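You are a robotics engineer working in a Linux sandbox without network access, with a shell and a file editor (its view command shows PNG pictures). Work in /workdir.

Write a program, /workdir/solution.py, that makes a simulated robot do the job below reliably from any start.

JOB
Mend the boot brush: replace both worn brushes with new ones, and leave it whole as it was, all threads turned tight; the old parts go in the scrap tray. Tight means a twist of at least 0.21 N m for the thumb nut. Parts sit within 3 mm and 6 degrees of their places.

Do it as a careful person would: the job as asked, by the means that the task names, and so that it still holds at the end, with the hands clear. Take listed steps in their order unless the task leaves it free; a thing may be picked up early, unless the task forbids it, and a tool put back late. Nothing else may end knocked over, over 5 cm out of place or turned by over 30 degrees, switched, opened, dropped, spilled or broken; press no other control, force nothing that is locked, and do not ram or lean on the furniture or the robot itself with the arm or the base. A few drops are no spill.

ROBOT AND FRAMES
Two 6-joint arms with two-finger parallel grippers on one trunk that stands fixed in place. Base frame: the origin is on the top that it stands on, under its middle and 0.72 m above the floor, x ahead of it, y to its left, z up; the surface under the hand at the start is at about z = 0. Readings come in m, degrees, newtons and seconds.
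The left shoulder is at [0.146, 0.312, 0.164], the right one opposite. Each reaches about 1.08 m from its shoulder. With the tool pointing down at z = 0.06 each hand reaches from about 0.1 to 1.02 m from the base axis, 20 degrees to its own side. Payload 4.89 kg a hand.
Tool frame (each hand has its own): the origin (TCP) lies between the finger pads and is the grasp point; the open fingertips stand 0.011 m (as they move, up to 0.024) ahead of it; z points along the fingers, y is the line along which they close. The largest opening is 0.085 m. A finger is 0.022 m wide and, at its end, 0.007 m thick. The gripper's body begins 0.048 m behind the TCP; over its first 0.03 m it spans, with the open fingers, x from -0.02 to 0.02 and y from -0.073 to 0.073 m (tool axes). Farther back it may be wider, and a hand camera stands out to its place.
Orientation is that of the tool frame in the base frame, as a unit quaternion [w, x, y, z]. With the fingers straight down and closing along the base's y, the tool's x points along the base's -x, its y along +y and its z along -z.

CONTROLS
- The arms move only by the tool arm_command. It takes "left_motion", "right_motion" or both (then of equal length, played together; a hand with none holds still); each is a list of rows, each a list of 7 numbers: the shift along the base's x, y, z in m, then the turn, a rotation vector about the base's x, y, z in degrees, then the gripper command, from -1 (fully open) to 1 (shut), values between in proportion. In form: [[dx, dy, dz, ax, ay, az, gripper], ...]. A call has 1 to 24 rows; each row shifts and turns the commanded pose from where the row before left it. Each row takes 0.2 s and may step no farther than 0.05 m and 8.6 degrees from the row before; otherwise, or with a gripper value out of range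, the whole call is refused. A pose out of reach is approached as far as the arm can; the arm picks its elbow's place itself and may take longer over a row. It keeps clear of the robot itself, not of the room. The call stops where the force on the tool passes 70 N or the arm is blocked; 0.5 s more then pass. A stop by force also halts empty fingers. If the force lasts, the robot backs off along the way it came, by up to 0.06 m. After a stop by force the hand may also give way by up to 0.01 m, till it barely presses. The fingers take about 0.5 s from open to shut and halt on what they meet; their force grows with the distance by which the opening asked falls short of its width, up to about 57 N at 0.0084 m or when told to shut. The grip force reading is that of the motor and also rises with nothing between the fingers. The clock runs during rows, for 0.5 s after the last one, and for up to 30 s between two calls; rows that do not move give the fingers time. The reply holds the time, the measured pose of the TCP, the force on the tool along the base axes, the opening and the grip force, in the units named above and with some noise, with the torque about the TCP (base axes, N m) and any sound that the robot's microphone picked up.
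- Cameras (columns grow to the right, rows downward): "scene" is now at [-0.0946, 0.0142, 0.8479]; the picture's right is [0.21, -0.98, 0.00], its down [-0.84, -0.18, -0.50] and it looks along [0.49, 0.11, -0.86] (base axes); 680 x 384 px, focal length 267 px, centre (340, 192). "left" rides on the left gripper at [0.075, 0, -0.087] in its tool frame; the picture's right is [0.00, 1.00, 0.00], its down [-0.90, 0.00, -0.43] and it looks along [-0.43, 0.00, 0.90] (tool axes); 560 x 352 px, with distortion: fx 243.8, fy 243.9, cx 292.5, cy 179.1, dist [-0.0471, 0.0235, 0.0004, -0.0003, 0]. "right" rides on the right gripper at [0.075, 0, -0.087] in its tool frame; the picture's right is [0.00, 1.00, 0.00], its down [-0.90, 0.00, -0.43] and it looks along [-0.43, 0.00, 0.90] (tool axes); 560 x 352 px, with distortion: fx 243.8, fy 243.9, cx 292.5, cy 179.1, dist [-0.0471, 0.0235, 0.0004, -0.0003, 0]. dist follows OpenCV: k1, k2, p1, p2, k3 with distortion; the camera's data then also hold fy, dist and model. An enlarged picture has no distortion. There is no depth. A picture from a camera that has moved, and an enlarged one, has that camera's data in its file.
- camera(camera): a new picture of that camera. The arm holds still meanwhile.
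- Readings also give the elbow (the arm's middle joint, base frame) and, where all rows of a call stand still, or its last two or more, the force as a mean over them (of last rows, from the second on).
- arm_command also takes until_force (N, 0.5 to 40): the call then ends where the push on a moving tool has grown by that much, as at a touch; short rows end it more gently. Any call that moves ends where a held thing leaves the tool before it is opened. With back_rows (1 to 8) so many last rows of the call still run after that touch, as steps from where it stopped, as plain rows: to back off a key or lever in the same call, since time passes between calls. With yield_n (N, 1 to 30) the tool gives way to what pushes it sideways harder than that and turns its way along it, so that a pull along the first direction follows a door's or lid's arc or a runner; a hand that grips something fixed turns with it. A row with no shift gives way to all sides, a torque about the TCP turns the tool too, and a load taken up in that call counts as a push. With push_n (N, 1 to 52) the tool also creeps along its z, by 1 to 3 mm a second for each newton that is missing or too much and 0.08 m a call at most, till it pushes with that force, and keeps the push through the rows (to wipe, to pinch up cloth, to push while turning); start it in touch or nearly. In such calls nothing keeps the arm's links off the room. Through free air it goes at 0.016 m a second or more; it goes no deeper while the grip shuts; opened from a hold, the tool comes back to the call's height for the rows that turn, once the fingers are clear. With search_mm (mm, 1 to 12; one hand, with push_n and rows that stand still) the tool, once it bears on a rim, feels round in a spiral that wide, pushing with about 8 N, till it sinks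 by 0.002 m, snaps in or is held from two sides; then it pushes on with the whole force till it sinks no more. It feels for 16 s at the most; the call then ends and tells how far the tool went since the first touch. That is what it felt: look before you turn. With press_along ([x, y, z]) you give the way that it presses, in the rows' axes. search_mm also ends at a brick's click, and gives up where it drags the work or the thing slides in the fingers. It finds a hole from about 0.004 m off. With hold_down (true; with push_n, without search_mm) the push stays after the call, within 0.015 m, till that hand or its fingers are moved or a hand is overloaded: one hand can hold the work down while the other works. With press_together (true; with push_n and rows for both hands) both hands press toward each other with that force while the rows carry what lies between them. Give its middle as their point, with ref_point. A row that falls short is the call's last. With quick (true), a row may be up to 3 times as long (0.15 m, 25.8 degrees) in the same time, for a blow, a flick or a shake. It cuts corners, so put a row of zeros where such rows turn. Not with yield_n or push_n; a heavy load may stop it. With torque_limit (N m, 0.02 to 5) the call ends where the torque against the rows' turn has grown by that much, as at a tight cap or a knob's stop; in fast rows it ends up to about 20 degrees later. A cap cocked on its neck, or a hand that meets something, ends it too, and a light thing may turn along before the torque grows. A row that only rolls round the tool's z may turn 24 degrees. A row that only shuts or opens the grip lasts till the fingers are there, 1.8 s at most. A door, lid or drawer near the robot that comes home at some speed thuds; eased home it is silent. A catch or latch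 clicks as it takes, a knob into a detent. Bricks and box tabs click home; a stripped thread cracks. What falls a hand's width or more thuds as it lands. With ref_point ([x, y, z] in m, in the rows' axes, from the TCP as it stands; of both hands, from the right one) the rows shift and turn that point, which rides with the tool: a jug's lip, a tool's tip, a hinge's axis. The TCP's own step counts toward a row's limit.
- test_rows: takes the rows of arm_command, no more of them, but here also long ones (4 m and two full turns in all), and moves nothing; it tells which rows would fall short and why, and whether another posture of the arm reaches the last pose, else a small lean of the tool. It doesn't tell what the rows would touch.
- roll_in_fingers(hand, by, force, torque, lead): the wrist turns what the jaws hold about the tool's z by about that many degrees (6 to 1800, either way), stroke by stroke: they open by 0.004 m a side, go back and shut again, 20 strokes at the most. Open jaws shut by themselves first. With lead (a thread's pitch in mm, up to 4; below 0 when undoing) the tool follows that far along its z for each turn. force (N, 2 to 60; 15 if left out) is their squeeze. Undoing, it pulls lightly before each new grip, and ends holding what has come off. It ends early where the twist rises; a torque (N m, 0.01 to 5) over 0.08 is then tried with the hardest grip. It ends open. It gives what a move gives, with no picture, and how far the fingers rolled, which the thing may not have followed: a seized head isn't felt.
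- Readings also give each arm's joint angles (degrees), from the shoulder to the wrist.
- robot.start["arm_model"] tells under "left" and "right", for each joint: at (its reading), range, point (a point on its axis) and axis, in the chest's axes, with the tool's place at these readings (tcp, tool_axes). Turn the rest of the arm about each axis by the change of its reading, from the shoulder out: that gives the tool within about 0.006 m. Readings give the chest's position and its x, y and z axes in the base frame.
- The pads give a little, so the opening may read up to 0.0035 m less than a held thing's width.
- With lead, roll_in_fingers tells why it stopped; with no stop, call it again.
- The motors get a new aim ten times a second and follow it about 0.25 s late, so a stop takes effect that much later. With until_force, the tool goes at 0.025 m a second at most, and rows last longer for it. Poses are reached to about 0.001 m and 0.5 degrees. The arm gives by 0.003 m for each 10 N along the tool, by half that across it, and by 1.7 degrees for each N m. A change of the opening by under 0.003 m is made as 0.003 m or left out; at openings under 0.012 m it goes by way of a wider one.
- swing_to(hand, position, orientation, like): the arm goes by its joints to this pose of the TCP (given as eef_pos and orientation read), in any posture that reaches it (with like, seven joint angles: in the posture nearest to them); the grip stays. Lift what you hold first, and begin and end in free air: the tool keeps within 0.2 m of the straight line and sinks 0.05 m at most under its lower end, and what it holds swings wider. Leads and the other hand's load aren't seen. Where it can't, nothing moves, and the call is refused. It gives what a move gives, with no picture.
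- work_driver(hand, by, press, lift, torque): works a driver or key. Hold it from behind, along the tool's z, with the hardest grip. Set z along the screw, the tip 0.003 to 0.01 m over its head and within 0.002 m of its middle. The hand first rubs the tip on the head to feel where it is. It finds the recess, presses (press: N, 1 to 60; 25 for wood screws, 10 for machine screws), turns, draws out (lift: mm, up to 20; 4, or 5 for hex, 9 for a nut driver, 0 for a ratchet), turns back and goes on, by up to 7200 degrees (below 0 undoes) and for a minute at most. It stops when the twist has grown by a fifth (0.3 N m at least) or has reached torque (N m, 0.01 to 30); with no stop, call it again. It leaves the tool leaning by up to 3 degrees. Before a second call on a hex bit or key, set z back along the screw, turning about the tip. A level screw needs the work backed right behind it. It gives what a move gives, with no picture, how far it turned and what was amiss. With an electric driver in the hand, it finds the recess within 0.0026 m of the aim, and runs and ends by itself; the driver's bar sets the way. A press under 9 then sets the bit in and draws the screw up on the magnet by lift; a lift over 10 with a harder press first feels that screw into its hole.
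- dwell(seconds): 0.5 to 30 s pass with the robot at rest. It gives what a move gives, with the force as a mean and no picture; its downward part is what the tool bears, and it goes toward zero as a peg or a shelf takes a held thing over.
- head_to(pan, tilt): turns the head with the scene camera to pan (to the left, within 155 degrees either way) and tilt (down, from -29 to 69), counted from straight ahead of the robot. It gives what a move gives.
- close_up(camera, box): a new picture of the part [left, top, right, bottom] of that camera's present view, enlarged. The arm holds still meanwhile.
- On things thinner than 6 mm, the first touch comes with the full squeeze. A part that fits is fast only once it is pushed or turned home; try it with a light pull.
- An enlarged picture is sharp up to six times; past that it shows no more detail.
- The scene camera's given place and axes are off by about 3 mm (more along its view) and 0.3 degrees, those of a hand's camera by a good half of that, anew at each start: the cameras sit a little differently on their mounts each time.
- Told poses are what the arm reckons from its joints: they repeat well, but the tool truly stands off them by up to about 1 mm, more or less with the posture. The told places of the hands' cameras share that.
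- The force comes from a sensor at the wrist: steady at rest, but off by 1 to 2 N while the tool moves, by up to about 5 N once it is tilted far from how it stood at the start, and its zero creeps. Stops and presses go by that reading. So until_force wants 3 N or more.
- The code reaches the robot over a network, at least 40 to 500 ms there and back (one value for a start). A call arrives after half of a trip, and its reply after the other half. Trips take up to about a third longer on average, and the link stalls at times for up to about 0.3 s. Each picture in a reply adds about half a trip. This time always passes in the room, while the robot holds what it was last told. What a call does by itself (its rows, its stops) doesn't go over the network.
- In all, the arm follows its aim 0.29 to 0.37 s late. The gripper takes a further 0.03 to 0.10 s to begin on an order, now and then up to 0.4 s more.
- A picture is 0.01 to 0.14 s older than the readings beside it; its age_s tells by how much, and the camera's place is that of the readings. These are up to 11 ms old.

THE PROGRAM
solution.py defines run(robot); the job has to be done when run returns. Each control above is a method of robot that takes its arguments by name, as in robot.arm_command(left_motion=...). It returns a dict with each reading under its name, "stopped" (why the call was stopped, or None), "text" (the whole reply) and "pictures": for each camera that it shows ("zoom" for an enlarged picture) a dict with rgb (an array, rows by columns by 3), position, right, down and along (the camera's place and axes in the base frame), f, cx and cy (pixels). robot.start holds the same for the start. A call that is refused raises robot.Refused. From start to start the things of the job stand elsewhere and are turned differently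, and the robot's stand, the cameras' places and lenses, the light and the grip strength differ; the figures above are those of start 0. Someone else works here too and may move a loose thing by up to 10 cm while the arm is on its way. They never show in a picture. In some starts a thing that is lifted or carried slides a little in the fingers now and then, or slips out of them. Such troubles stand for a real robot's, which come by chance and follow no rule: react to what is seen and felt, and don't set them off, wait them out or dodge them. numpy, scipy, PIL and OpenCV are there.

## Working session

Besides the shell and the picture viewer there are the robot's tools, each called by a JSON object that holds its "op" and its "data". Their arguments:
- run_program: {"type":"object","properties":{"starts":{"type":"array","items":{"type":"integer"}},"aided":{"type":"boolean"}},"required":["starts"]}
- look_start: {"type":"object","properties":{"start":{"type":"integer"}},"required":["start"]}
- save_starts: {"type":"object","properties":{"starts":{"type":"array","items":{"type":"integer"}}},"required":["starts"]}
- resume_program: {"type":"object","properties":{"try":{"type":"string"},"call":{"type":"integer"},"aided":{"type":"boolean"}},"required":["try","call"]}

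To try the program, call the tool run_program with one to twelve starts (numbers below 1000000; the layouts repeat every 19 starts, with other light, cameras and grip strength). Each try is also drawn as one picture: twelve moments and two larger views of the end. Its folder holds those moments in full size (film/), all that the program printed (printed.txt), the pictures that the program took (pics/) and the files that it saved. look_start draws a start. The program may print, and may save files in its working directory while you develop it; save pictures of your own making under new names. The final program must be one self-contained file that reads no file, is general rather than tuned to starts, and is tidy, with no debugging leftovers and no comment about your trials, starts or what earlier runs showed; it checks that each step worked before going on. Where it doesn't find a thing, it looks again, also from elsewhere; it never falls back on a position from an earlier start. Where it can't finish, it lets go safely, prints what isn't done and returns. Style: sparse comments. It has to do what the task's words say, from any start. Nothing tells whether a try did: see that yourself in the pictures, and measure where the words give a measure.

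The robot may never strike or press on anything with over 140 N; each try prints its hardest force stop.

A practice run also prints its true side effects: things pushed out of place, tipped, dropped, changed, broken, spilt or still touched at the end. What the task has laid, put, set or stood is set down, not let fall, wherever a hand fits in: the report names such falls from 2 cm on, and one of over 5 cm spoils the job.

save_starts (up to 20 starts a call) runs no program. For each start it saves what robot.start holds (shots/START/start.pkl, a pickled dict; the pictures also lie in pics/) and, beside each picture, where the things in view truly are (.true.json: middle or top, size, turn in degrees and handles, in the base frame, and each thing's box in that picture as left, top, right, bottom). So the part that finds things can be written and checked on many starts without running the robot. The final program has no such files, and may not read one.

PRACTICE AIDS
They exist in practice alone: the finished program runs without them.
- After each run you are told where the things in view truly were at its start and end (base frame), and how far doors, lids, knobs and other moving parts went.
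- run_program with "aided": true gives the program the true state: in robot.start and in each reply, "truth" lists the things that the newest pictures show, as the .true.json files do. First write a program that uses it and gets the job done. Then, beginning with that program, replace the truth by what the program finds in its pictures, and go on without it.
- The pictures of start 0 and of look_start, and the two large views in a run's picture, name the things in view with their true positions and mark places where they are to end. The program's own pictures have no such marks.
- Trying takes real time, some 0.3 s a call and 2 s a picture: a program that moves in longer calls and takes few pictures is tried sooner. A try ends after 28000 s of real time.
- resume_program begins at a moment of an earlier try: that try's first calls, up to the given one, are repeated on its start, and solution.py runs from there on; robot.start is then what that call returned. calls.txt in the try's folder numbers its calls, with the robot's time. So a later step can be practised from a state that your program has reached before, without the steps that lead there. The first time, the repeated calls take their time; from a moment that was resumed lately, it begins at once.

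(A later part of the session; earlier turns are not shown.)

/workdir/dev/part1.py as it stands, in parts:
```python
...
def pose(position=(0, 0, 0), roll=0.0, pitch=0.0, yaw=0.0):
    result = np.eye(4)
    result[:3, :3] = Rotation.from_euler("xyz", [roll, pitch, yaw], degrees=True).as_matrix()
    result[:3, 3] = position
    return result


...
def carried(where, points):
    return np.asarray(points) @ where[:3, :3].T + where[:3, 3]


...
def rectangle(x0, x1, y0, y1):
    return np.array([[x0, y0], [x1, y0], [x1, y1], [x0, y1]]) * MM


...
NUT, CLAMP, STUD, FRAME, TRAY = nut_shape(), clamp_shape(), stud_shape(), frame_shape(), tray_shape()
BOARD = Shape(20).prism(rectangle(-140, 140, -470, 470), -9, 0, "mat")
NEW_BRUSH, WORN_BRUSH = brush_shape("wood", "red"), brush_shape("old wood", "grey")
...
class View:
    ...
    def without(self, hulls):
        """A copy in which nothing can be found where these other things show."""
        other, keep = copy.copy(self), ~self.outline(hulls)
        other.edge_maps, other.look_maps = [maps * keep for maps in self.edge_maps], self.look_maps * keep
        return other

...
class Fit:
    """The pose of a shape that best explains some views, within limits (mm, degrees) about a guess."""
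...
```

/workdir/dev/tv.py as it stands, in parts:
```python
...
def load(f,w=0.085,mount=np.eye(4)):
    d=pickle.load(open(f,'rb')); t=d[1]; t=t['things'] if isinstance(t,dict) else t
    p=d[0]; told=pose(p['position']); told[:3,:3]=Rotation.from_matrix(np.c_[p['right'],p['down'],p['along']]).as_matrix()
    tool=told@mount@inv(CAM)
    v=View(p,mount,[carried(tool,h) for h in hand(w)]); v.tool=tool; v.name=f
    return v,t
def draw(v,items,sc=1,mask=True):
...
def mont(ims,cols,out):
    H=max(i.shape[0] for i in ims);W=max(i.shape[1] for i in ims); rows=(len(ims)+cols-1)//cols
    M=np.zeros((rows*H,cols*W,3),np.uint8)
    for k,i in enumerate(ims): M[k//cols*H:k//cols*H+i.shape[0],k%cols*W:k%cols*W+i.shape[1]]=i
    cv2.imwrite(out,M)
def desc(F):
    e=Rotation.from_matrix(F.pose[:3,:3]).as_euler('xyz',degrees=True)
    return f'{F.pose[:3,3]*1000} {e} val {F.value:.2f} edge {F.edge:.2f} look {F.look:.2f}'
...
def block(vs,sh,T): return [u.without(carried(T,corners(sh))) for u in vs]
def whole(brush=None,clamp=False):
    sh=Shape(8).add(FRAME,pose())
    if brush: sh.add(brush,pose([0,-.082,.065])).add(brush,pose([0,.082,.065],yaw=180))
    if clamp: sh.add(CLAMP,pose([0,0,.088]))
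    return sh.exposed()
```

View /workdir/start0/pics/000_scene.png

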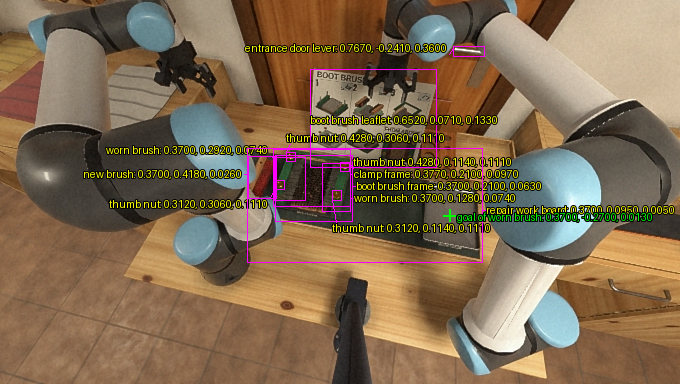

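```bash
cd /workdir && cat dev/t4.py dev/t7.py dev/t2.py; ls runs/009_start13 runs/008_start1; python -c "
import json;d=json.load(open('shots/0/pics/000_scene.true.json'))
print(json.dumps(d)[:3000])"; ls shots/0/pics
```

```text
from tv import *
ims=[]; M=pickle.load(open('dev/mounts.pkl','rb'))
W=whole(WORN_BRUSH,True)
for d in sorted(glob.glob('runs/00[89]_start*')):
    m=M.get(int(d.split('start')[1]),np.eye(4))
    v,t=load(d+'/s0.pkl',mount=m); v1,_=load(d+'/s1.pkl',mount=m); t0=time.time()
    B=Fit(BOARD,[v,v1],pose([.37,.1,.009]),[150,250,0,0,0,30],seeds=10000); print(d[5:],'board',desc(B),end='')
    F=Fit(W,[v,v1],pose([.37,.15,.009]),[150,400,0,0,0,180],seeds=30000)
    v,v1=block([v,v1],W,F.pose)
    T=Fit(TRAY,[v,v1],pose([.37,.0,.009]),[150,500,0,0,0,90],seeds=30000); v,v1=block([v,v1],TRAY,T.pose)
    print(' tray',desc(T),'| next %.2f'%Fit(TRAY,[v,v1],pose([.37,.0,.009]),[150,500,0,0,0,90],seeds=30000).value)
for n,w in(('worn0E',.075),('worn1E',.075),('clampH',.04),('worn0D',.056)):
    v,t=load(f'runs/006_start0/{n}.pkl',w,M[0]); print(n,desc(Fit(TRAY,[v],pose([.37,-.27,.009]),[25,25,0,0,0,10])))
    if 'E' in n: print('   ',desc(Fit(WORN_BRUSH,[v],pose([.37,-.31,.03]),[25,25,8,10,10,15])),[x['centre'] for x in tr(t,'worn brush')])
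for n,w,c,y in(('clampG',.04,[.396,-.058,.015],90),('clampH',.04,[.396,-.058,.015],90),('clampJ',.04,[.41,-.06,.015],90),('clampA',.085,[.37,.21,.097],0),('clampC',.04,[.37,.21,.097],0)):
    v,t=load(f'runs/006_start0/{n}.pkl',w,M[0]); print(n,desc(Fit(CLAMP,[v],pose(c,yaw=y),[25,25,8,8,8,15])),[x['centre'] for x in tr(t,'clamp frame')])
for n,y,c in(('worn0A',0,[.37,.128,.074]),('worn1A',180,[.37,.292,.074])):
    v,t=load(f'runs/006_start0/{n}.pkl',.075,M[0]); print(n,desc(Fit(WORN_BRUSH,[v],pose(c,yaw=y),[25,25,8,10,10,15])))
from tv import *
M=pickle.load(open('dev/mounts.pkl','rb')); ims=[]
def clamp(a,b,e,r):
    shape = Shape(7).prism(rectangle(a, b, -110, 110), -6, 6, "green")
    for y in (-96, 96):
        shape.prism(rectangle(-e, a, y - 14, y + 14), -6, 6, "green").hole((-58, y), r, 6, 12).hole((58, y), r, 6, 12)
    return shape.exposed()
fs=[f'runs/006_start0/{n}.pkl' for n in('clampD','clampE','clampF')]+[f'runs/007_start0/c{k}.pkl' for k in range(4)]
vs=[load(f,.028,M[0]) for f in fs]
G=pose([.023,-.096,.0187],roll=180); G=inv(pose([.023,-.096,.0187])@pose(pitch=180)@pose(yaw=180))
def rel(v,F):
    T=inv(v.tool)@F.pose; return T[:3,3]*1000,Rotation.from_matrix(T[:3,:3]@G[:3,:3].T).as_rotvec(degrees=True)
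for dims in((85,99,85,5),(84,98,85,5),(85,98,85,5),(85,99,85,4.5),(85,99,85,4.75),(85,99,85,5.25)):
    sh=clamp(*dims); Fs=[Fit(sh,[v],v.tool@G,[6,2,5,2,4,2],v.tool) for v,t in vs]; print(dims,np.array([F.edge for F in Fs]))
for (v,t) in vs:
    F=Fit(CLAMP,[v],v.tool@G,[6,2,5,2,4,2],v.tool); print(v.name[-10:],desc(F),*rel(v,F),carried(F.pose,[.007,0,0])*1000,[(x['centre'],x['yaw'],x['tilt']) for x in tr(t,'clamp frame')]); 
    if len(ims)<3: ims.append(draw(v,[(CLAMP,F.pose)]))
for n,sh,yaw in(('worn0C',WORN_BRUSH,0),('worn0D',WORN_BRUSH,0),('worn1C',WORN_BRUSH,180),('new0B',NEW_BRUSH,180),('new0C',NEW_BRUSH,180),('new0D',NEW_BRUSH,180),('new1B',NEW_BRUSH,0),('new1C',NEW_BRUSH,0),('new1D',NEW_BRUSH,0)):
    v,t=load(f'runs/006_start0/{n}.pkl',.056,M[0]); G=inv(pose([0,0,.013],yaw=yaw)@pose(pitch=180))
    F=Fit(sh,[v],v.tool@G,[8,1,6,1,8,1],v.tool); print(n,desc(F),*rel(v,F),[(x['centre'],x['yaw'],x['tilt']) for x in tr(t,'worn brush')+tr(t,'new brush') if norm(x['centre']-F.pose[:3,3])<.02])
    if n in('worn0C','worn0D','new0C','new1B','new1C','new1D'): ims.append(draw(v,[(sh,F.pose)]))
mont(ims,3,'pics/a.png')
from tv import *
ims=[]; M={}
def tool_off(F,v): return carried(inv(v.tool),F.pose[:3,3])*1000
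for s in (5,9,13,14):
    V=[];FF=[]
    for n in ('n0','cal0','cal120','cal-120'):
        v,t=load(f'runs/009_start{s}/{n}.pkl',.0425); F=Fit(NUT,[v],pose([.312,.306,.111]),[6,6,8,0,0,15]); V.append(v);FF.append(F); print(s,n,desc(F))
        if s==5 and n in('cal0','cal-120'): ims.append(draw(v,[(NUT,F.pose)]))
    m,b=calibrate(V,FF,0.111); print(b.x,'\n',b.fun); M[s]=m
    for n in ('n0','cal0','cal120','cal-120','held0','held1','mat0'):
        v,t=load(f'runs/009_start{s}/{n}.pkl',.028 if 'held' in n else .0425,m)
        c=min((x['centre'] for x in tr(t,'thumb nut')),key=lambda c:norm(np.array(c)-v.tool[:3,3]-[-.03*(n in('n0','mat0')),0,-.02]))
        F=Fit(NUT,[v],pose(c),[4,4,4,0,8*('held' in n),15]); print('  ',n,c,desc(F))
        if s==5 and n=='held1': ims.append(draw(v,[(NUT,F.pose)]))
    for n in('stud0','stud1','stud2'):
        v,t=load(f'runs/009_start{s}/{n}.pkl',.028,m); F=Fit(STUD,[v],pose([.312,.306,.116]),[5,5,0,0,0,0]); print('  ',n,desc(F))
        if s==14: ims.append(draw(v,[(STUD,F.pose)]))
        if n!='stud0':
            R=[]
            for z in np.arange(-1,-4.1,-.5):
                sh=Shape(1).ring(polygon(4,24),z,1,False); pt,fo,no,st=v.match_edges(sh,F.pose,2); mi=((v.project(carried(F.pose,pt))[0]-fo)*no).sum(1); R.append((st*(abs(mi)<1)).mean())
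            print('     ',np.array(R))
pickle.dump(M,open('dev/mounts.pkl','wb'))
mont(ims,3,'pics/a.png')
runs/008_start1:
b0.pkl
b0.png
b1.pkl
b1.png
calls.txt
f0.pkl
f0.png
film
film.png
pics
printed.txt
s0.pkl
s0.png
s1.pkl
s1.png
solution.py

runs/009_start13:
cal-120.pkl
cal-120.png
cal0.pkl
cal0.png
cal120.pkl
cal120.png
calls.txt
curve.txt
f0.pkl
f0.png
film
film.png
held0.pkl
held0.png
held1.pkl
held1.png
mat0.pkl
mat0.png
n0.pkl
n0.png
pics
printed.txt
s0.pkl
s0.png
s1.pkl
s1.png
solution.py
stud0.pkl
stud0.png
stud1.pkl
stud1.png
stud2.pkl
stud2.png
{"time_s": 0.0, "things": [{"name": "boot brush frame", "centre": [0.37, 0.21, 0.063], "size": [0.236, 0.2, 0.107], "yaw": -90.0, "tilt": 0, "foot_top_z": [0.009, 0.116], "box": [275, 155, 352, 221]}, {"name": "new brush", "centre": [0.324, 0.549, 0.026], "size": [0.056, 0.17, 0.034], "yaw": 46.0, "tilt": 0, "foot_top_z": [0.009, 0.043]}, {"name": "new brush", "centre": [0.37, 0.418, 0.026], "size": [0.056, 0.17, 0.034], "yaw": -90.0, "tilt": 0, "foot_top_z": [0.009, 0.043], "box": [248, 156, 276, 198]}, {"name": "clamp frame", "centre": [0.377, 0.21, 0.097], "size": [0.22, 0.184, 0.012], "yaw": -90.0, "tilt": 0, "foot_top_z": [0.091, 0.103], "box": [273, 149, 350, 206]}, {"name": "thumb nut", "centre": [0.312, 0.306, 0.111], "size": [0.03, 0.029, 0.016], "yaw": -90.0, "tilt": 0, "foot_top_z": [0.103, 0.119], "box": [274, 180, 284, 189]}, {"name": "thumb nut", "centre": [0.428, 0.306, 0.111], "size": [0.03, 0.029, 0.016], "yaw": -90.0, "tilt": 0, "foot_top_z": [0.103, 0.119], "box": [286, 152, 295, 161]}, {"name": "thumb nut", "centre": [0.312, 0.114, 0.111], "size": [0.03, 0.029, 0.016], "yaw": -90.0, "tilt": 0, "foot_top_z": [0.103, 0.119], "box": [332, 190, 341, 200]}, {"name": "thumb nut", "centre": [0.428, 0.114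, 0.111], "size": [0.03, 0.029, 0.016], "yaw": -90.0, "tilt": 0, "foot_top_z": [0.103, 0.119], "box": [340, 162, 349, 171]}, {"name": "worn brush", "centre": [0.37, 0.292, 0.074], "size": [0.056, 0.17, 0.034], "yaw": -90.0, "tilt": 0, "foot_top_z": [0.057, 0.091], "box": [274, 157, 305, 200]}, {"name": "worn brush", "centre": [0.37, 0.128, 0.074], "size": [0.056, 0.17, 0.034], "yaw": 90.0, "tilt": 0, "foot_top_z": [0.057, 0.091], "box": [322, 163, 350, 211]}, {"name": "scrub scrap", "top": [0.37, -0.27, 0.013], "size": [0.174, 0.224], "yaw": -90.0}, {"name": "boot brush leaflet", "centre": [0.652, 0.071, 0.133], "size": [0.42, 0.193, 0.265], "yaw": -90.0, "tilt": 0, "foot_top_z": [0.0, 0.265], "box": [310, 69, 436, 167]}, {"name": "entrance door lever", "centre": [0.767, -0.241, 0.36], "handles": [[0.759, -0.212, 0.36]], "moves": "turns", "axis": [-1.0, 0.0, 0.0], "pivot": [0.809, -0.282, 0.36], "now": -0.0, "shut_open": [0.0, 35.0], "box": [453, 46, 484, 56]}, {"name": "repair work board", "centre": [0.37, 0.095, 0.005], "size": [0.94, 0.28, 0.009], "yaw": -90.0, "tilt": 0, "foot_top_z": [0.0, 0.009], "box": [247, 148, 482, 262]}]}
000_left.json
000_left.png
000_left.true.json
000_right.json
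000_right.png
000_right.true.json
000_scene.json
000_scene.png
000_scene.true.json
```

```bash
cd /workdir && cat > dev/t8.py <<'E'
from tv import *
ims=[]; M=pickle.load(open('dev/mounts.pkl','rb'))
for s in (5,13):
    d=f'runs/009_start{s}'
    for n in('s0','s1'):
        v,t=load(d+f'/{n}.pkl',mount=M[s])
        ims.append(draw(v,[(TRAY,pose([.37,-.27,.009])),(BOARD,pose([.37,.095,.009]))],sc=1.7))
mont(ims,2,'pics/a.png')
E
python dev/t8.py
```

```text
(no output)
```

View /workdir/pics/a.png

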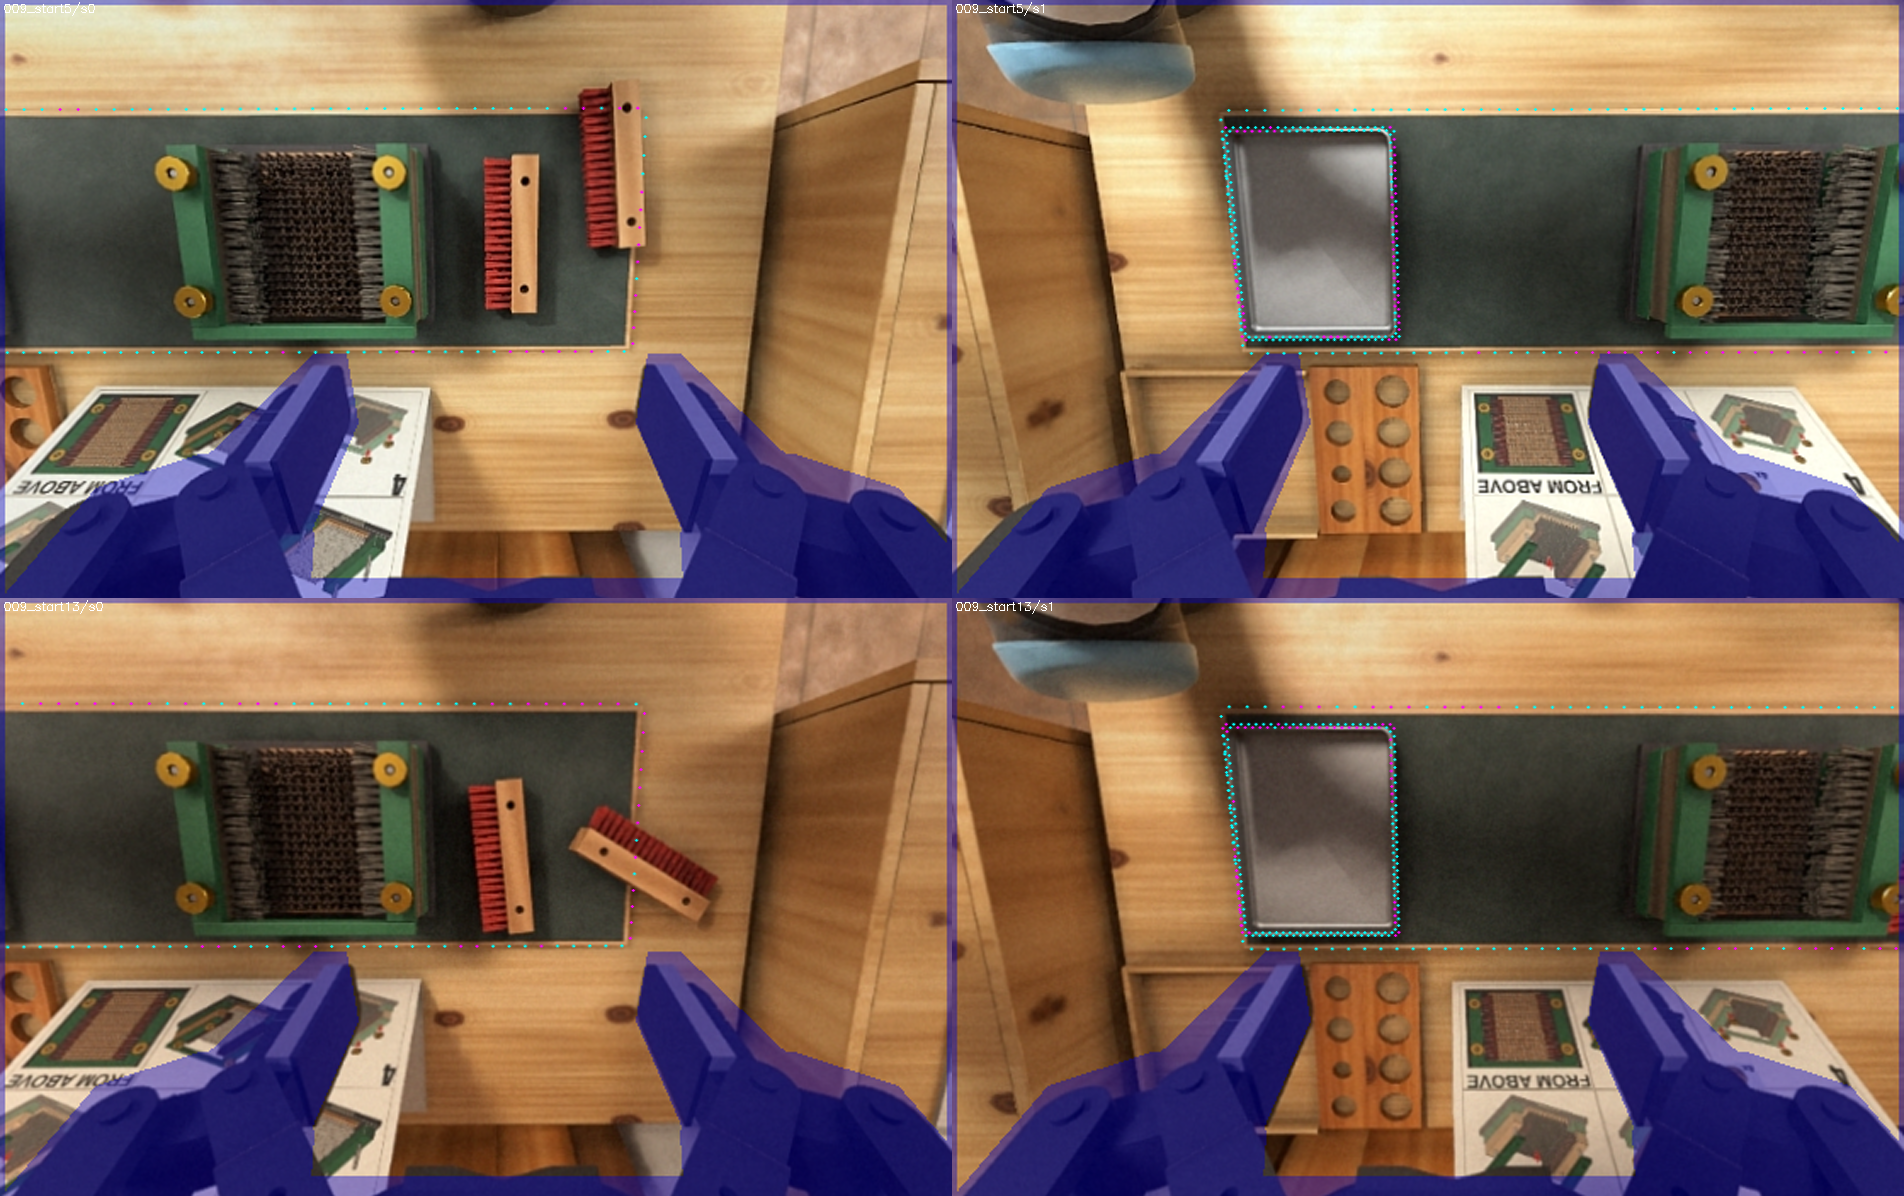

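```bash
cd /workdir && sed -i 's/BOARD = Shape(20).prism(rectangle(-140, 140, -470, 470), -9, 0, "mat")/BOARD = Shape(20).prism(rectangle(-134, 134, -464, 464), -1, 0, "mat")/' dev/part1.py && cat > dev/t4.py <<'E'
from tv import *
ims=[]; M=pickle.load(open('dev/mounts.pkl','rb'))
W=whole(WORN_BRUSH,True)
for d in sorted(glob.glob('runs/00[89]_start*')):
    m=M.get(int(d.split('start')[1]),np.eye(4))
    v,t=load(d+'/s0.pkl',mount=m); v1,_=load(d+'/s1.pkl',mount=m); t0=time.time()
    B=Fit(BOARD,[v,v1],pose([.37,.1,.009]),[150,250,0,0,0,30],seeds=10000); print(d[5:],'board',desc(B),end='')
    F=Fit(W,[v,v1],pose([.37,.15,.009]),[150,400,0,0,0,180],seeds=30000)
    v,v1=block([v,v1],W,F.pose)
    rims=[carried(B.pose,np.c_[rectangle(x-8,x+8,-470,470),np.zeros(4)]) for x in(-138,138)]
    v,v1=[u.without(rims) for u in(v,v1)]
    T=Fit(TRAY,[v,v1],pose([.37,.0,.009]),[150,500,0,0,0,90],seeds=30000); v,v1=block([v,v1],TRAY,T.pose)
    print(' tray',desc(T),'| next %.2f'%Fit(TRAY,[v,v1],pose([.37,.0,.009]),[150,500,0,0,0,90],seeds=30000).value)
E
python dev/t4.py
```

```text
008_start1 board [368.3   90.87   9.  ] [ 0.    0.   -0.03] val 0.97 edge 0.75 look 0.44 tray [ 369.35 -272.38    9.  ] [0.   0.   0.02] val 0.97 edge 0.55 look 0.84 | next 0.53
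008_start10 board [370.24  92.49   9.  ] [0.   0.   0.14] val 0.89 edge 0.68 look 0.43 tray [ 370.74 -269.76    9.  ] [0.   0.   0.11] val 1.01 edge 0.58 look 0.86 | next 0.54
008_start11 board [371.44  95.63   9.  ] [0. 0. 0.] val 0.90 edge 0.66 look 0.48 tray [ 371.76 -267.89    9.  ] [ 0.    0.   -0.22] val 1.02 edge 0.59 look 0.86 | next 0.48
008_start12 board [372.99  95.44   9.  ] [0.   0.   0.11] val 1.05 edge 0.81 look 0.48 tray [ 373.82 -268.27    9.  ] [0.   0.   0.24] val 1.09 edge 0.66 look 0.86 | next 0.54
008_start15 board [368.23  97.34   9.  ] [0.   0.   0.07] val 0.90 edge 0.64 look 0.52 tray [ 370.7  -263.43    9.  ] [0.   0.   0.76] val 0.96 edge 0.55 look 0.81 | next 0.63
008_start16 board [368.38  94.9    9.  ] [ 0.    0.   -0.07] val 0.94 edge 0.69 look 0.50 tray [ 368.95 -265.56    9.  ] [0.   0.   0.72] val 1.03 edge 0.61 look 0.84 | next 0.54
008_start2 board [369.88  94.52   9.  ] [0.   0.   0.07] val 1.16 edge 0.90 look 0.51 tray [ 370.34 -269.6     9.  ] [ 0.    0.   -0.02] val 1.09 edge 0.76 look 0.68 | next 0.34
008_start3 board [366.18  95.06   9.  ] [ 0.    0.   -0.13] val 1.15 edge 0.91 look 0.50 tray [ 365.98 -269.27    9.  ] [ 0.    0.   -0.18] val 1.14 edge 0.69 look 0.89 | next 0.60
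008_start4 board [366.98  90.02   9.  ] [0.   0.   0.04] val 1.05 edge 0.81 look 0.48 tray [ 367.02 -273.19    9.  ] [ 0.    0.   -0.12] val 1.08 edge 0.62 look 0.91 | next 0.52
008_start6 board [372.52  92.82   9.  ] [0.   0.   0.02] val 0.88 edge 0.64 look 0.48 tray [ 373.19 -269.9     9.  ] [0.  0.  0.1] val 0.95 edge 0.56 look 0.78 | next 0.66
008_start7 board [369.24  93.5    9.  ] [ 0.    0.   -0.04] val 1.07 edge 0.82 look 0.49 tray [ 370.39 -270.19    9.  ] [ 0.    0.   -0.01] val 1.11 edge 0.65 look 0.92 | next 0.60
008_start8 board [365.57  91.7    9.  ] [ 0.    0.   -0.09] val 0.89 edge 0.65 look 0.48 tray [ 367.43 -269.22    9.  ] [0.   0.   0.19] val 0.97 edge 0.56 look 0.81 | next 0.43
009_start13 board [371.3  92.3   9. ] [-0.  0. -0.] val 1.00 edge 0.76 look 0.47 tray [ 371.03 -269.69    9.  ] [ 0.    0.   -0.23] val 1.02 edge 0.62 look 0.81 | next 0.47
009_start14 board [369.1   94.77   9.  ] [0. 0. 0.] val 0.96 edge 0.72 look 0.47 tray [ 370.11 -268.3     9.  ] [0.   0.   0.16] val 1.00 edge 0.60 look 0.81 | next 0.45
009_start5 board [369.57  91.64   9.  ] [0.   0.   0.03] val 1.01 edge 0.77 look 0.48 tray [ 370.39 -271.34    9.  ] [ 0.    0.   -0.15] val 1.06 edge 0.63 look 0.87 | next 0.57
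009_start9 board [372.57  90.31   9.  ] [0.   0.   0.02] val 0.96 edge 0.71 look 0.49 tray [ 372.68 -270.59    9.  ] [ 0.    0.   -0.38] val 1.04 edge 0.62 look 0.84 | next 0.47
```

```bash
cd /workdir && sed -n '/^def run/,$p' runs/009_start13/solution.py; echo ------; cat runs/009_start13/printed.txt | cut -c1-260 | head -70
```

```text
def run(robot):
    b=Bot(robot); b.sync()
    b.move([0.25,-0.62,0.40],DOWN,h='right')
    def cam_at(c,tilt,yaw=0):
        R=Rz(yaw)@Ry(tilt)@DOWN
        b.go(np.array(c)-R@np.array([0.075,0,-0.087]),R)
    cam_at([0.36,0.40,0.50],15); b.shot('s0')
    cam_at([0.36,0.21,0.36],15); b.shot('f0')
    cam_at([0.36,-0.12,0.50],15); b.shot('s1')
    x,y=0.312,0.306
    b.go([x+0.07,y,0.15],DOWN,g=0); b.shot('n0',[242,20,342,120])
    b.go([x,y,0.16],DOWN); b.shot('cal0',[242,150,342,250])
    b.twist(120); b.shot('cal120',[242,150,342,250]); b.twist(-240); b.shot('cal-120',[242,150,342,250])
    b.twist(-15)
    b.go([x,y,0.128]); b.grip(0,3)
    out=[]
    def curve(step,n,lim):
        L=[]
        for k in range(n):
            z=b.pose()[1][:,2]
            b.rows([[0,0,0]+list(-z*step)+[1]]+[[0]*6+[1]]*2); b.cR=Rz(step)@b.cR
            L.append((b.last['left_joint angles'][-1],b.last['left_moment'][2]))
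            if 'sound' in b.last['text'] or 'crack' in b.last['text']: print(b.last['text'][-200:])
            if abs(L[-1][1])>lim: break
        print(step,L,file=open('curve.txt','a'))
    curve(1.5,20,2); b.twist(30); curve(-2,14,0.1); curve(-1,50,0.9 if b.last['chest position'][0]<1 else 0); curve(1,12,2)
    b.twist(20)
    for k in range(9):
        b.grip(0.04); b.twist(-150-b.last['left_joint angles'][-1]); b.grip(0.027); b.twist(300)
        b.go(b.cp+[0,0,0.00104])
        if k>=6:
            z=b.pose()[0][2]; b.go(b.cp+[0,0,0.003],hold=2)
            if b.pose()[0][2]-z>0.002: break
            b.go(b.cp-[0,0,0.003])
    b.grip(0); b.go([x,y,0.16]); b.twist(-b.last['left_joint angles'][-1]); b.shot('held0',[232,170,352,290])
    b.go([x+0.075,y,0.16],DOWN); b.shot('stud0',[262,40,322,100]); b.shot('held1',[232,170,352,290])
    b.go([x+0.04,y,0.16],DOWN); b.shot('stud1',[262,105,322,165])
    b.go([x+0.075,y+0.04,0.16],DOWN); b.shot('stud2',[178,40,238,100])
    b.go([0.36,0.0,0.16]); b.go([0.36,0.0,0.045]); b.go([0.36,0,0.02],step=0.003,until_force=4); b.grip(0.045)
    b.go([0.42,0.0,0.08]); b.shot('mat0',[242,40,342,140])
    b.go([0.17,0.15,0.2]); b.go([0.17,0.15,0.2],Ry(-40)@DOWN) if 0 else None
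    b.go([0.36,-0.1,0.22],Rz(-90)@DOWN)
    b.move([0.36,-0.33,0.30],Rz(90)@Ry(-55)@DOWN,h='right') if 0 else None
------
```

```bash
cd /workdir && sed -n '/^def run/,$p' runs/006_start0/solution.py; echo ------; cat runs/006_start0/printed.txt | cut -c1-330 | head -60; python - <<'E'
import pickle
d=pickle.load(open('shots/0/start.pkl','rb'))
print(d.keys()); print(d['arm_model']['left']); print(d['text'][:1500])
E
```

```text
def run(robot):
    b=Bot(robot); b.sync()
    for k,p in enumerate([[0.37,0.1,0.2],[0.37,0.1,0.16],[0.372,0.1,0.16],[0.372,0.101,0.16],[0.371,0.1,0.159],[0.42,0.3,0.2],[0.42,0.3,0.17],[0.37,0.1,0.16]]):
        b.go(p,DOWN); b.err(f'm{k}')
        if k in (1,4,7): b.go(hold=3); b.err('  hold')
    b.grip(0.085)
    b.go([0.42,0.21,0.20],DOWN); b.shot('clampA')
    b.go([0.37,0.114,0.17],DOWN); b.shot('clampB'); b.shot('clampBz',[232,110,352,190])
    b.grip(0.04); b.twist(-180); b.go([0.393,0.114,0.16]); b.err('above'); b.shot('clampC')
    b.go([0.393,0.114,0.1165]); b.err('down'); b.rep('down')
    b.grip(0.0); b.rep('shut'); b.shot('clampD')
    b.go([0.393,0.114,0.156],step=0.005,until_force=25); b.rep('lifted'); b.go(hold=3); b.rep('still'); b.shot('clampE'); print(b.truth('clamp frame'))
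    b.shot('clampEs',[240,135,370,230],cam='scene')
    R=Rz(90)@b.cR
    b.go([0.393,-0.03,0.16]); b.go([0.299,-0.035,0.16],Rz(-90)@b.cR if 0 else b.cR@np.eye(3))
    b.go([0.491,-0.035,0.16],R); b.rep('carried'); b.shot('clampF'); print(b.truth('clamp frame'))
    b.go([0.491,-0.035,0.045]); b.go([0.491,-0.035,0.02],step=0.003,until_force=4); b.rep('set'); park=b.cp.copy(); parkR=b.cR.copy()
    b.grip(0.04); b.go(park+[0,0,0.12]); b.shot('clampG'); print(b.truth('clamp frame'))
    b.go([0.40,-0.03,0.26],DOWN); b.shot('clampH')
    b.grip(0.075)
    for i,(y,ty) in enumerate([(0.128,-0.308),(0.292,-0.232)]):
        b.go([0.37,y,0.19],DOWN); b.shot(f'worn{i}A')
        b.go([0.37,y,0.087]); b.rep('down'); b.grip(0.0); b.rep('shut'); b.shot(f'worn{i}B')
        b.go([0.37,y,0.16],step=0.01,until_force=30); b.go(hold=3); b.rep('lifted'); b.shot(f'worn{i}C'); print(b.truth('worn brush'))
        b.go([0.37,ty,0.16]); b.shot(f'worn{i}D'); b.go([0.37,ty,0.055]); b.go([0.37,ty,0.03],step=0.003,until_force=4); b.rep('set')
        b.grip(0.066); b.go([0.37,ty,0.19]); b.grip(0.075); b.shot(f'worn{i}E'); print(b.truth('worn brush'))
    b.go([0.42,0.21,0.20],DOWN); b.shot('bareA')
    b.go([0.37,0.114,0.17],DOWN); b.shot('bareB'); b.shot('bareBz',[232,110,352,190])
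    b.go([0.37,0.306,0.17],DOWN); b.shot('bareC')
    b.go([0.40,0.48,0.25],DOWN); b.shot('newA')
    for i,(x,y,yaw,ty) in enumerate([(0.37,0.418,0,0.292),(0.324,0.549,-44,0.128)]):
        b.go([x,y,0.16],Rz(yaw)@DOWN); b.shot(f'new{i}A')
        b.go([x,y,0.039]); b.rep('down'); b.grip(0.0); b.rep('shut')
        b.go([x,y,0.16]); b.go(hold=2); b.rep('lifted'); b.shot(f'new{i}B'); print(b.truth('new brush'))
        b.go([0.37,ty,0.16],DOWN); b.go([0.37,ty,0.15]); b.err('over'); b.shot(f'new{i}C'); b.shot(f'new{i}Cz',[190,40,400,170]); print(b.truth('new brush'))
        b.go([0.37,ty,0.08],step=0.005,until_force=12); b.rep('in'); b.shot(f'new{i}D'); print(b.truth('new brush'))
        b.grip(0.07); b.go([0.37,ty,0.19]); b.grip(0.075);b.shot(f'new{i}E'); print(b.truth('new brush'))
    b.grip(0.04)
    b.go(park+[0,0,0.15],parkR); b.go(park+[0,0,0.0005]); b.grip(0.0); b.rep('shut'); b.go(park+[0,0,0.13])
    b.go([0.393,0.114,0.16],Rz(-180)@DOWN); b.go([0.393,0.114,0.148]); b.err('over'); b.shot('clampI'); print(b.truth('clamp frame'))
    b.go([0.393,0.114,0.11],step=0.003,until_force=12); b.rep('in'); b.grip(0.04); b.go([0.393,0.114,0.17]); b.shot('clampJ'); print(b.truth('clamp frame'))
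    b.twist(180); b.go([0.42,0.21,0.20],DOWN); b.shot('clampK')
------
m0 err mm [-0.1 -0.2  0.4] deg [ 0.11 -0.11  0.34]
m1 err mm [ 0.1 -0.1  0. ] deg [ 0.   -0.23  0.34]
  hold err mm [-0.2  0.   0.3] deg [ 0.   -0.34  0.34]
m2 err mm [ 0.1 -0.6  0.4] deg [ 0.   -0.34  0.34]
m3 err mm [-0.1 -0.5  0.2] deg [ 0.   -0.34  0.34]
m4 err mm [-0.3  0.4  0.1] deg [ 0.   -0.34  0.34]
  hold err mm [-0.3  0.4  0.1] deg [ 0.   -0.34  0.34]
m5 err mm [ 0.3  0.  -0.1] deg [-0.11 -0.34  0.34]
m6 err mm [-0.2 -0.4  0. ] deg [ 0.   -0.23  0.34]
m7 err mm [-0.5 -0.4  0.1] deg [ 0.23 -0.23  0.46]
  hold err mm [-0.3 -0.1  0.1] deg [ 0.   -0.34  0.46]
above err mm [-0.1  0.1 -0.2] deg [ 0.   -0.34  0.34]
down err mm [0. 0. 0.] deg [ 0.11 -0.34  0.34]
[725.7|27] down: p=[0.393  0.114  0.1165] rv=[   0.54    0.18 -179.66] j=-154.3 F=[0.1, 0.9, 0.3] M=[-0.14, 0.02, -0.01] open=0.0403 gf=0.1
[727.1|31] shut: p=[0.393  0.1141 0.1168] rv=[   0.72   -0.   -179.65] j=-154.3 F=[-0.9, 0.8, 1.9] M=[-0.23, 0.07, -0.06] open=0.0282 gf=56.3
[730.1|37] lifted: p=[0.3928 0.1133 0.1554] rv=[   0.54   -0.36 -179.66] j=-154.3 F=[0.0, -0.2, -2.9] M=[-0.19, -0.02, -0.04] open=0.0282 gf=57.1
[731.9|40] still: p=[0.3928 0.1133 0.1554] rv=[   0.54   -0.36 -179.66] j=-154.3 F=[-0.4, 0.2, -2.6] M=[-0.24, -0.07, -0.05] open=0.0282 gf=57.1
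[([0.376, 0.209, 0.136], -90.0, 0)]
[739.8|51] carried: p=[ 0.4914 -0.0354  0.1602] rv=[  0.38   0.25 -90.  ] j=-55.6 F=[-0.1, 0.1, -2.1] M=[-0.06, -0.25, -0.03] open=0.0282 gf=56.8
[([0.396, -0.051, 0.14], 0.0, 0)]
[744.0|58] set: p=[ 0.4913 -0.0351  0.035 ] rv=[  0.25   0.38 -89.59] j=-55.3 F=[-0.2, 0.4, -1.8] M=[-0.08, -0.22, -0.01] open=0.0282 gf=56.2
      ["stopped in row 6 (left hand): the force on the tool changed by as much as was asked; the commanded pose now lies on the row's line, as far along as th"]
[([0.395, -0.052, 0.015], 0.0, 0)]
[756.7|72] down: p=[0.3701 0.1273 0.0877] rv=[-0.23  0.34  0.23] j=25.0 F=[-0.1, 0.0, 0.4] M=[-0.03, -0.04, -0.02] open=0.0752 gf=0.1
[758.7|76] shut: p=[0.37   0.1274 0.0879] rv=[-0.23  0.23  0.11] j=25.0 F=[-0.1, 0.2, 0.5] M=[-0.04, -0.08, -0.01] open=0.056 gf=57.1
[764.9|85] lifted: p=[0.3697 0.1282 0.1603] rv=[-0.23  0.34  0.23] j=25.0 F=[0.1, -0.9, -1.7] M=[0.11, 0.0, -0.04] open=0.056 gf=55.8
[([0.37, 0.292, 0.074], -90.0, 0), ([0.369, 0.128, 0.146], 90.0, 0)]
[772.7|98] set: p=[ 0.3701 -0.308   0.044 ] rv=[-0.23  0.23  0.23] j=57.3 F=[-0.6, 0.3, 0.3] M=[-0.03, -0.08, -0.02] open=0.056 gf=56.3
      ["stopped in row 7 (left hand): the force on the tool changed by as much as was asked; the commanded pose now lies on the row's line, as far along as th"]
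[([0.37, 0.292, 0.074], -90.0, 0), ([0.37, -0.308, 0.03], 90.0, 0)]
[784.5|111] down: p=[0.3707 0.292  0.0873] rv=[-0.11  0.34  0.11] j=-1.1 F=[0.0, 0.5, 1.0] M=[-0.09, -0.01, -0.02] open=0.0752 gf=0.0
[786.4|114] shut: p=[0.3706 0.2919 0.0876] rv=[-0.23  0.11  0.11] j=-1.1 F=[-1.2, 0.1, 2.9] M=[-0.06, 0.06, -0.04] open=0.056 gf=56.3
[792.5|124] lifted: p=[0.3703 0.2922 0.1605] rv=[-0.23  0.23  0.11] j=-1.1 F=[0.3, 0.1, -1.6] M=[-0.02, 0.04, -0.04] open=0.056 gf=56.3
[([0.37, 0.292, 0.147], -90.0, 0), ([0.37, -0.308, 0.03], 90.0, 0)]
[800.2|136] set: p=[ 0.3708 -0.2322  0.0502] rv=[0.   0.34 0.11] j=53.9 F=[0.4, -0.1, 0.2] M=[-0.07, -0.06, -0.01] open=0.056 gf=56.8
      ["stopped in row 4 (left hand): the force on the tool changed by as much as was asked; the commanded pose now lies on the row's line, as far along as th"]
[([0.37, -0.232, 0.03], -90.0, 0), ([0.37, -0.308, 0.03], 90.0, 0)]
[820.9|160] down: p=[0.3697 0.4181 0.0393] rv=[0.   0.34 0.11] j=-25.0 F=[-0.3, -0.2, -0.2] M=[0.02, -0.07, -0.01] open=0.0752 gf=0.1
[822.9|163] shut: p=[0.3695 0.418  0.0394] rv=[0.11 0.23 0.11] j=-25.0 F=[0.3, 0.2, 0.0] M=[-0.07, 0.05, -0.03] open=0.056 gf=56.2
[826.2|168] lifted: p=[0.3699 0.418  0.16  ] rv=[0.   0.23 0.11] j=-25.0 F=[0.2, 0.7, -1.1] M=[-0.12, 0.02, -0.05] open=0.056 gf=55.9
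[([0.324, 0.549, 0.026], 46.0, 0), ([0.37, 0.418, 0.147], -90.0, 0)]
over err mm [-0.2 -0.3 -0.3] deg [0.   0.23 0.11]
[([0.324, 0.549, 0.026], 46.0, 0), ([0.37, 0.292, 0.136], -90.0, 0)]
[834.3|181] in: p=[0.3702 0.2914 0.0874] rv=[0.   0.23 0.11] j=-0.9 F=[-0.2, 0.7, -1.6] M=[-0.13, -0.01, 0.0] open=0.056 gf=56.8
      ["stopped in row 14 (left hand): the force on the tool changed by as much as was asked; the commanded pose now lies on the row's line, as far along as t"]
[([0.324, 0.549, 0.026], 46.0, 0), ([0.371, 0.292, 0.074], -90.0, 0)]
[([0.324, 0.549, 0.026], 46.0, 0), ([0.371, 0.292, 0.074], -90.0, 0)]
[843.9|193] down: p=[0.3236 0.5479 0.0392] rv=[ -0.12   0.23 -43.79] j=-96.8 F=[-0.2, 0.0, 0.1] M=[-0.02, -0.04, 0.0] open=0.0752 gf=0.0
[845.9|197] shut: p=[0.3233 0.5481 0.0394] rv=[  0.     0.12 -43.79] j=-96.9 F=[-0.7, -0.2, 2.5] M=[-0.09, 0.04, 0.02] open=0.056 gf=57.0
[849.0|202] lifted: p=[0.3236 0.5485 0.1601] rv=[  0.12   0.35 -43.79] j=-96.6 F=[-0.5, -0.2, -1.3] M=[0.01, -0.1, -0.02] open=0.056 gf=56.7
[([0.323, 0.549, 0.147], 46.0, 1), ([0.371, 0.292, 0.074], -90.0, 0)]
over err mm [-0.2 -0.9 -0.4] deg [-0.23  0.34  0.11]
[([0.369, 0.127, 0.136], 90.0, 1), ([0.371, 0.292, 0.074], -90.0, 0)]
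[857.1|216] in: p=[0.3703 0.1274 0.1284] rv=[-0.46  0.46  0.  ] j=24.7 F=[0.1, 0.3, -1.3] M=[-0.05, -0.02, -0.05] open=0.056 gf=56.2
      ["stopped in row 7 (left hand): the force on the tool changed by as much as was asked; the commanded pose now lies on the row's line, as far along as th"]
[([0.37, 0.128, 0.116], 90.0, 5), ([0.371, 0.292, 0.074], -90.0, 0)]
[([0.37, 0.128, 0.074], 90.0, 0), ([0.371, 0.292, 0.074], -90.0, 0)]
[870.0|233] shut: p=[ 0.4906 -0.0357  0.0358] rv=[  0.38   0.38 -89.84] j=-55.3 F=[-0.3, 0.8, 0.7] M=[-0.32, -0.26, -0.02] open=0.0282 gf=56.9
over err mm [-1.2 -1.2 -0.4] deg [-0.11 -0.46  0.46]
[([0.411, -0.053, 0.015], 0.0, 0)]
dict_keys(['stopped', 'text', 'time_s', 'left_eef_pos', 'left_orientation', 'left_force', 'left_moment', 'left_opening', 'left_grip_force', 'left_joint angles', 'left_elbow', 'right_eef_pos', 'right_orientation', 'right_force', 'right_moment', 'right_opening', 'right_grip_force', 'right_joint angles', 'right_elbow', 'chest position', 'chest axes', 'head pan, tilt', 'pictures', 'arm_model'])
{'at': [-38.77, -13.58, 0.01, 104.97, 91.44, 89.98, -38.77], 'range': [[-170.0, 170.0], [-95.0, 112.0], [0.0, 0.0], [2.0, 164.0], [-66.0, 273.0], [-170.0, 170.0], [-175.0, 175.0]], 'point': [[0.06, 0.42, 0.0], [0.1464, 0.3124, 0.0], [0.1464, 0.3124, 0.0], [-0.0134, 0.3521, 0.4132], [0.2922, 0.5975, 0.4036], [0.3717, 0.4984, 0.4036], [0.4497, 0.5611, 0.3037]], 'axis': [[0.0, 0.0, -1.0], [-0.6262, 0.7797, 0.0], [0.0, 0.0, 0.0], [-0.6262, 0.7797, 0.0], [0.6262, -0.7797, 0.0], [0.7797, 0.6262, 0.0009], [-0.0009, -0.0002, 1.0]], 'slides': [False, False, False, False, False, False, False], 'tcp': [0.4499, 0.5611, 0.1617], 'tool_axes': [[-1.0, -0.0001, -0.0009], [-0.0001, 1.0, 0.0002], [0.0009, 0.0002, -1.0]]}
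time_s: 0.0
left_eef_pos: [0.4498, 0.561, 0.3256]
left_orientation: [0.001, 0.0, 1.0, 0.0]
left_force: [-0.1, 0.0, 0.4]
left_moment: [0.0, -0.02, 0.0]
left_opening: 0.0851
left_grip_force: 0.1
left_joint angles: [-38.8, -13.6, 0.0, 105.0, 91.4, 90.0, -38.8]
left_elbow: [-0.013, 0.352, 0.5771]
right_eef_pos: [0.5614, 0.015, 0.3122]
right_orientation: [0.001, 0.0, 1.0, 0.001]
right_force: [-0.2, 0.0, 0.0]
right_moment: [0.01, -0.02, -0.01]
right_opening: 0.0851
right_grip_force: 0.1
right_joint angles: [29.3, 21.8, 0.0, 68.9, 90.8, 90.0, 29.3]
right_elbow: [0.1941, -0.3371, 0.559]
chest position: [0.0001, -0.0, 0.164]
chest axes: [[1.0, 0.0, 0.0], [0.0, 1.0, 0.0], [0.0, 0.0, 1.0]]
head pan, tilt: [12.3, 59.7]
```

```bash
cd /workdir && python - <<'E'
import pickle
for f in ('runs/009_start13/cal0.pkl','runs/009_start13/stud0.pkl','runs/009_start13/held0.pkl','runs/006_start0/clampBz.pkl','runs/009_start13/s0.pkl'):
    p=pickle.load(open(f,'rb'))[0]; print(f,p['rgb'].shape,{k:v for k,v in p.items() if k!='rgb'})
E
grep -h "stopped\|leav\|left the" runs/006_start0/calls.txt | cut -c1-300 | tail; tail -5 runs/006_start0/calls.txt | cut -c1-300; ls runs/006_start0/pics | tail -5; sed -n '/^def run/,$p' runs/005_start0/solution.py | tail -50
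```

```text
runs/009_start13/cal0.pkl (350, 560, 3) {'position': array([0.2385, 0.306 , 0.2465]), 'right': array([0.0023, 1.    , 0.002 ]), 'down': array([ 0.9008, -0.0029,  0.4341]), 'along': array([ 4.342e-01,  8.000e-04, -9.008e-01]), 'f': 849.4, 'cx': 281.5, 'cy': 101.6, 'age_s': 0.036}
runs/009_start13/stud0.pkl (350, 560, 3) {'position': array([0.314 , 0.3045, 0.2471]), 'right': array([-0.0055,  1.    ,  0.0016]), 'down': array([0.903 , 0.0043, 0.4297]), 'along': array([ 0.4297,  0.0038, -0.903 ]), 'f': 1386.1, 'cx': 282.5, 'cy': 801.8, 'age_s': 0.05}
runs/009_start13/held0.pkl (350, 560, 3) {'position': array([0.2392, 0.299 , 0.2473]), 'right': array([-8.510e-02,  9.964e-01, -2.000e-04]), 'down': array([0.901, 0.077, 0.427]), 'along': array([ 0.4255,  0.0362, -0.9042]), 'f': 704.1, 'cx': 281.2, 'cy': 26.3, 'age_s': 0.036}
runs/006_start0/clampBz.pkl (350, 560, 3) {'position': array([0.2934, 0.1145, 0.2572]), 'right': array([-0.0066,  1.    , -0.    ]), 'down': array([0.8997, 0.006 , 0.4364]), 'along': array([ 0.4364,  0.0028, -0.8997]), 'f': 1061.1, 'cx': 282.1, 'cy': 302.4, 'age_s': 0.033}
runs/009_start13/s0.pkl (352, 560, 3) {'position': array([0.3604, 0.4   , 0.4999]), 'right': array([0.0031, 1.    , 0.0037]), 'down': array([ 0.9822, -0.0037,  0.1881]), 'along': array([ 0.1881,  0.0031, -0.9822]), 'f': 243.8, 'cx': 292.5, 'cy': 179.1, 'fy': 243.9, 'dist': array([-0.0471,  0.0235,  0.0004, -0.0003,  0.    ]), 'model': 'radial', 'age_s': 0.051}
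513 883.3 s arm_command
514 883.6 s camera
515 886.5 s arm_command
516 888.1 s arm_command
517 888.6 s camera
565_left.png
569_left.json
569_left.png
572_left.json
572_left.png
def run(robot):
    b=Bot(robot)
    b.move([0.25,-0.62,0.40],DOWN,h='right')
    b.move([0.37,0.21,0.26],Ry(25)@DOWN); b.shot('top')
    b.grip(0.045)
    studs=[(0.312,0.114),(0.428,0.114),(0.312,0.306),(0.428,0.306)]
    for i,(x,y) in enumerate(studs):
        b.move([x,y,0.16],DOWN); b.rep('above')
        j=b.last['left_joint angles'][-1]
        if i==0:
            for a in [-120,-60,0,60,120]:
                b.spin(a-b.yaw()); b.fine(np.array([x,y,0.16]),Rz(a)@DOWN); b.rep('cal'); b.shot(f'cal{a}',[232,150,352,250])
        a0=-120
        b.spin(a0-b.yaw()); b.rep('wound')
        z=0.128
        for k in range(12):
            b.fine(np.array([x,y,z]),Rz(a0)@DOWN); b.rep('set')
            b.grip(0.0 if k==0 else 0.027); b.rep('shut')
            b.spin(270); b.rep('turned')
            z+=0.00125*270/360
            p=b.pose()[0]
            b.rows([[0,0,0.003,0,0,0,b.g['left']]]+[[0]*6+[b.g['left']]]*2); b.rep('pull')
            dz=b.pose()[0][2]-p[2]
            if dz>0.0023 and k>3: break
            b.rows([[0,0,-0.002,0,0,0,b.g['left']]])
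            b.grip(0.04); b.spin(-270)
        b.grip(0.0)
        b.shot(f'off{i}',[200,160,390,300]); print(b.truth('thumb nut'))
        b.move([x,y,0.16]); b.spin(-b.yaw() if b.yaw()>0 else -b.yaw()-360); b.rep('back')
        sy=-0.12+0.052*i
        b.move([0.262,sy,0.16],Rz(90)@DOWN)
        b.move([0.262,sy,0.045],Rz(90)@DOWN); b.rep('low')
        b.move([0.262,sy,0.025],Rz(90)@DOWN,until_force=3,step=0.003); b.rep('down')
        b.grip(0.045); b.move([0.262,sy,0.16],Rz(90)@DOWN)
    b.move([0.37,0.21,0.26],Ry(25)@DOWN); b.shot('top2'); print(b.truth('thumb nut'),b.truth('boot brush frame'))
```

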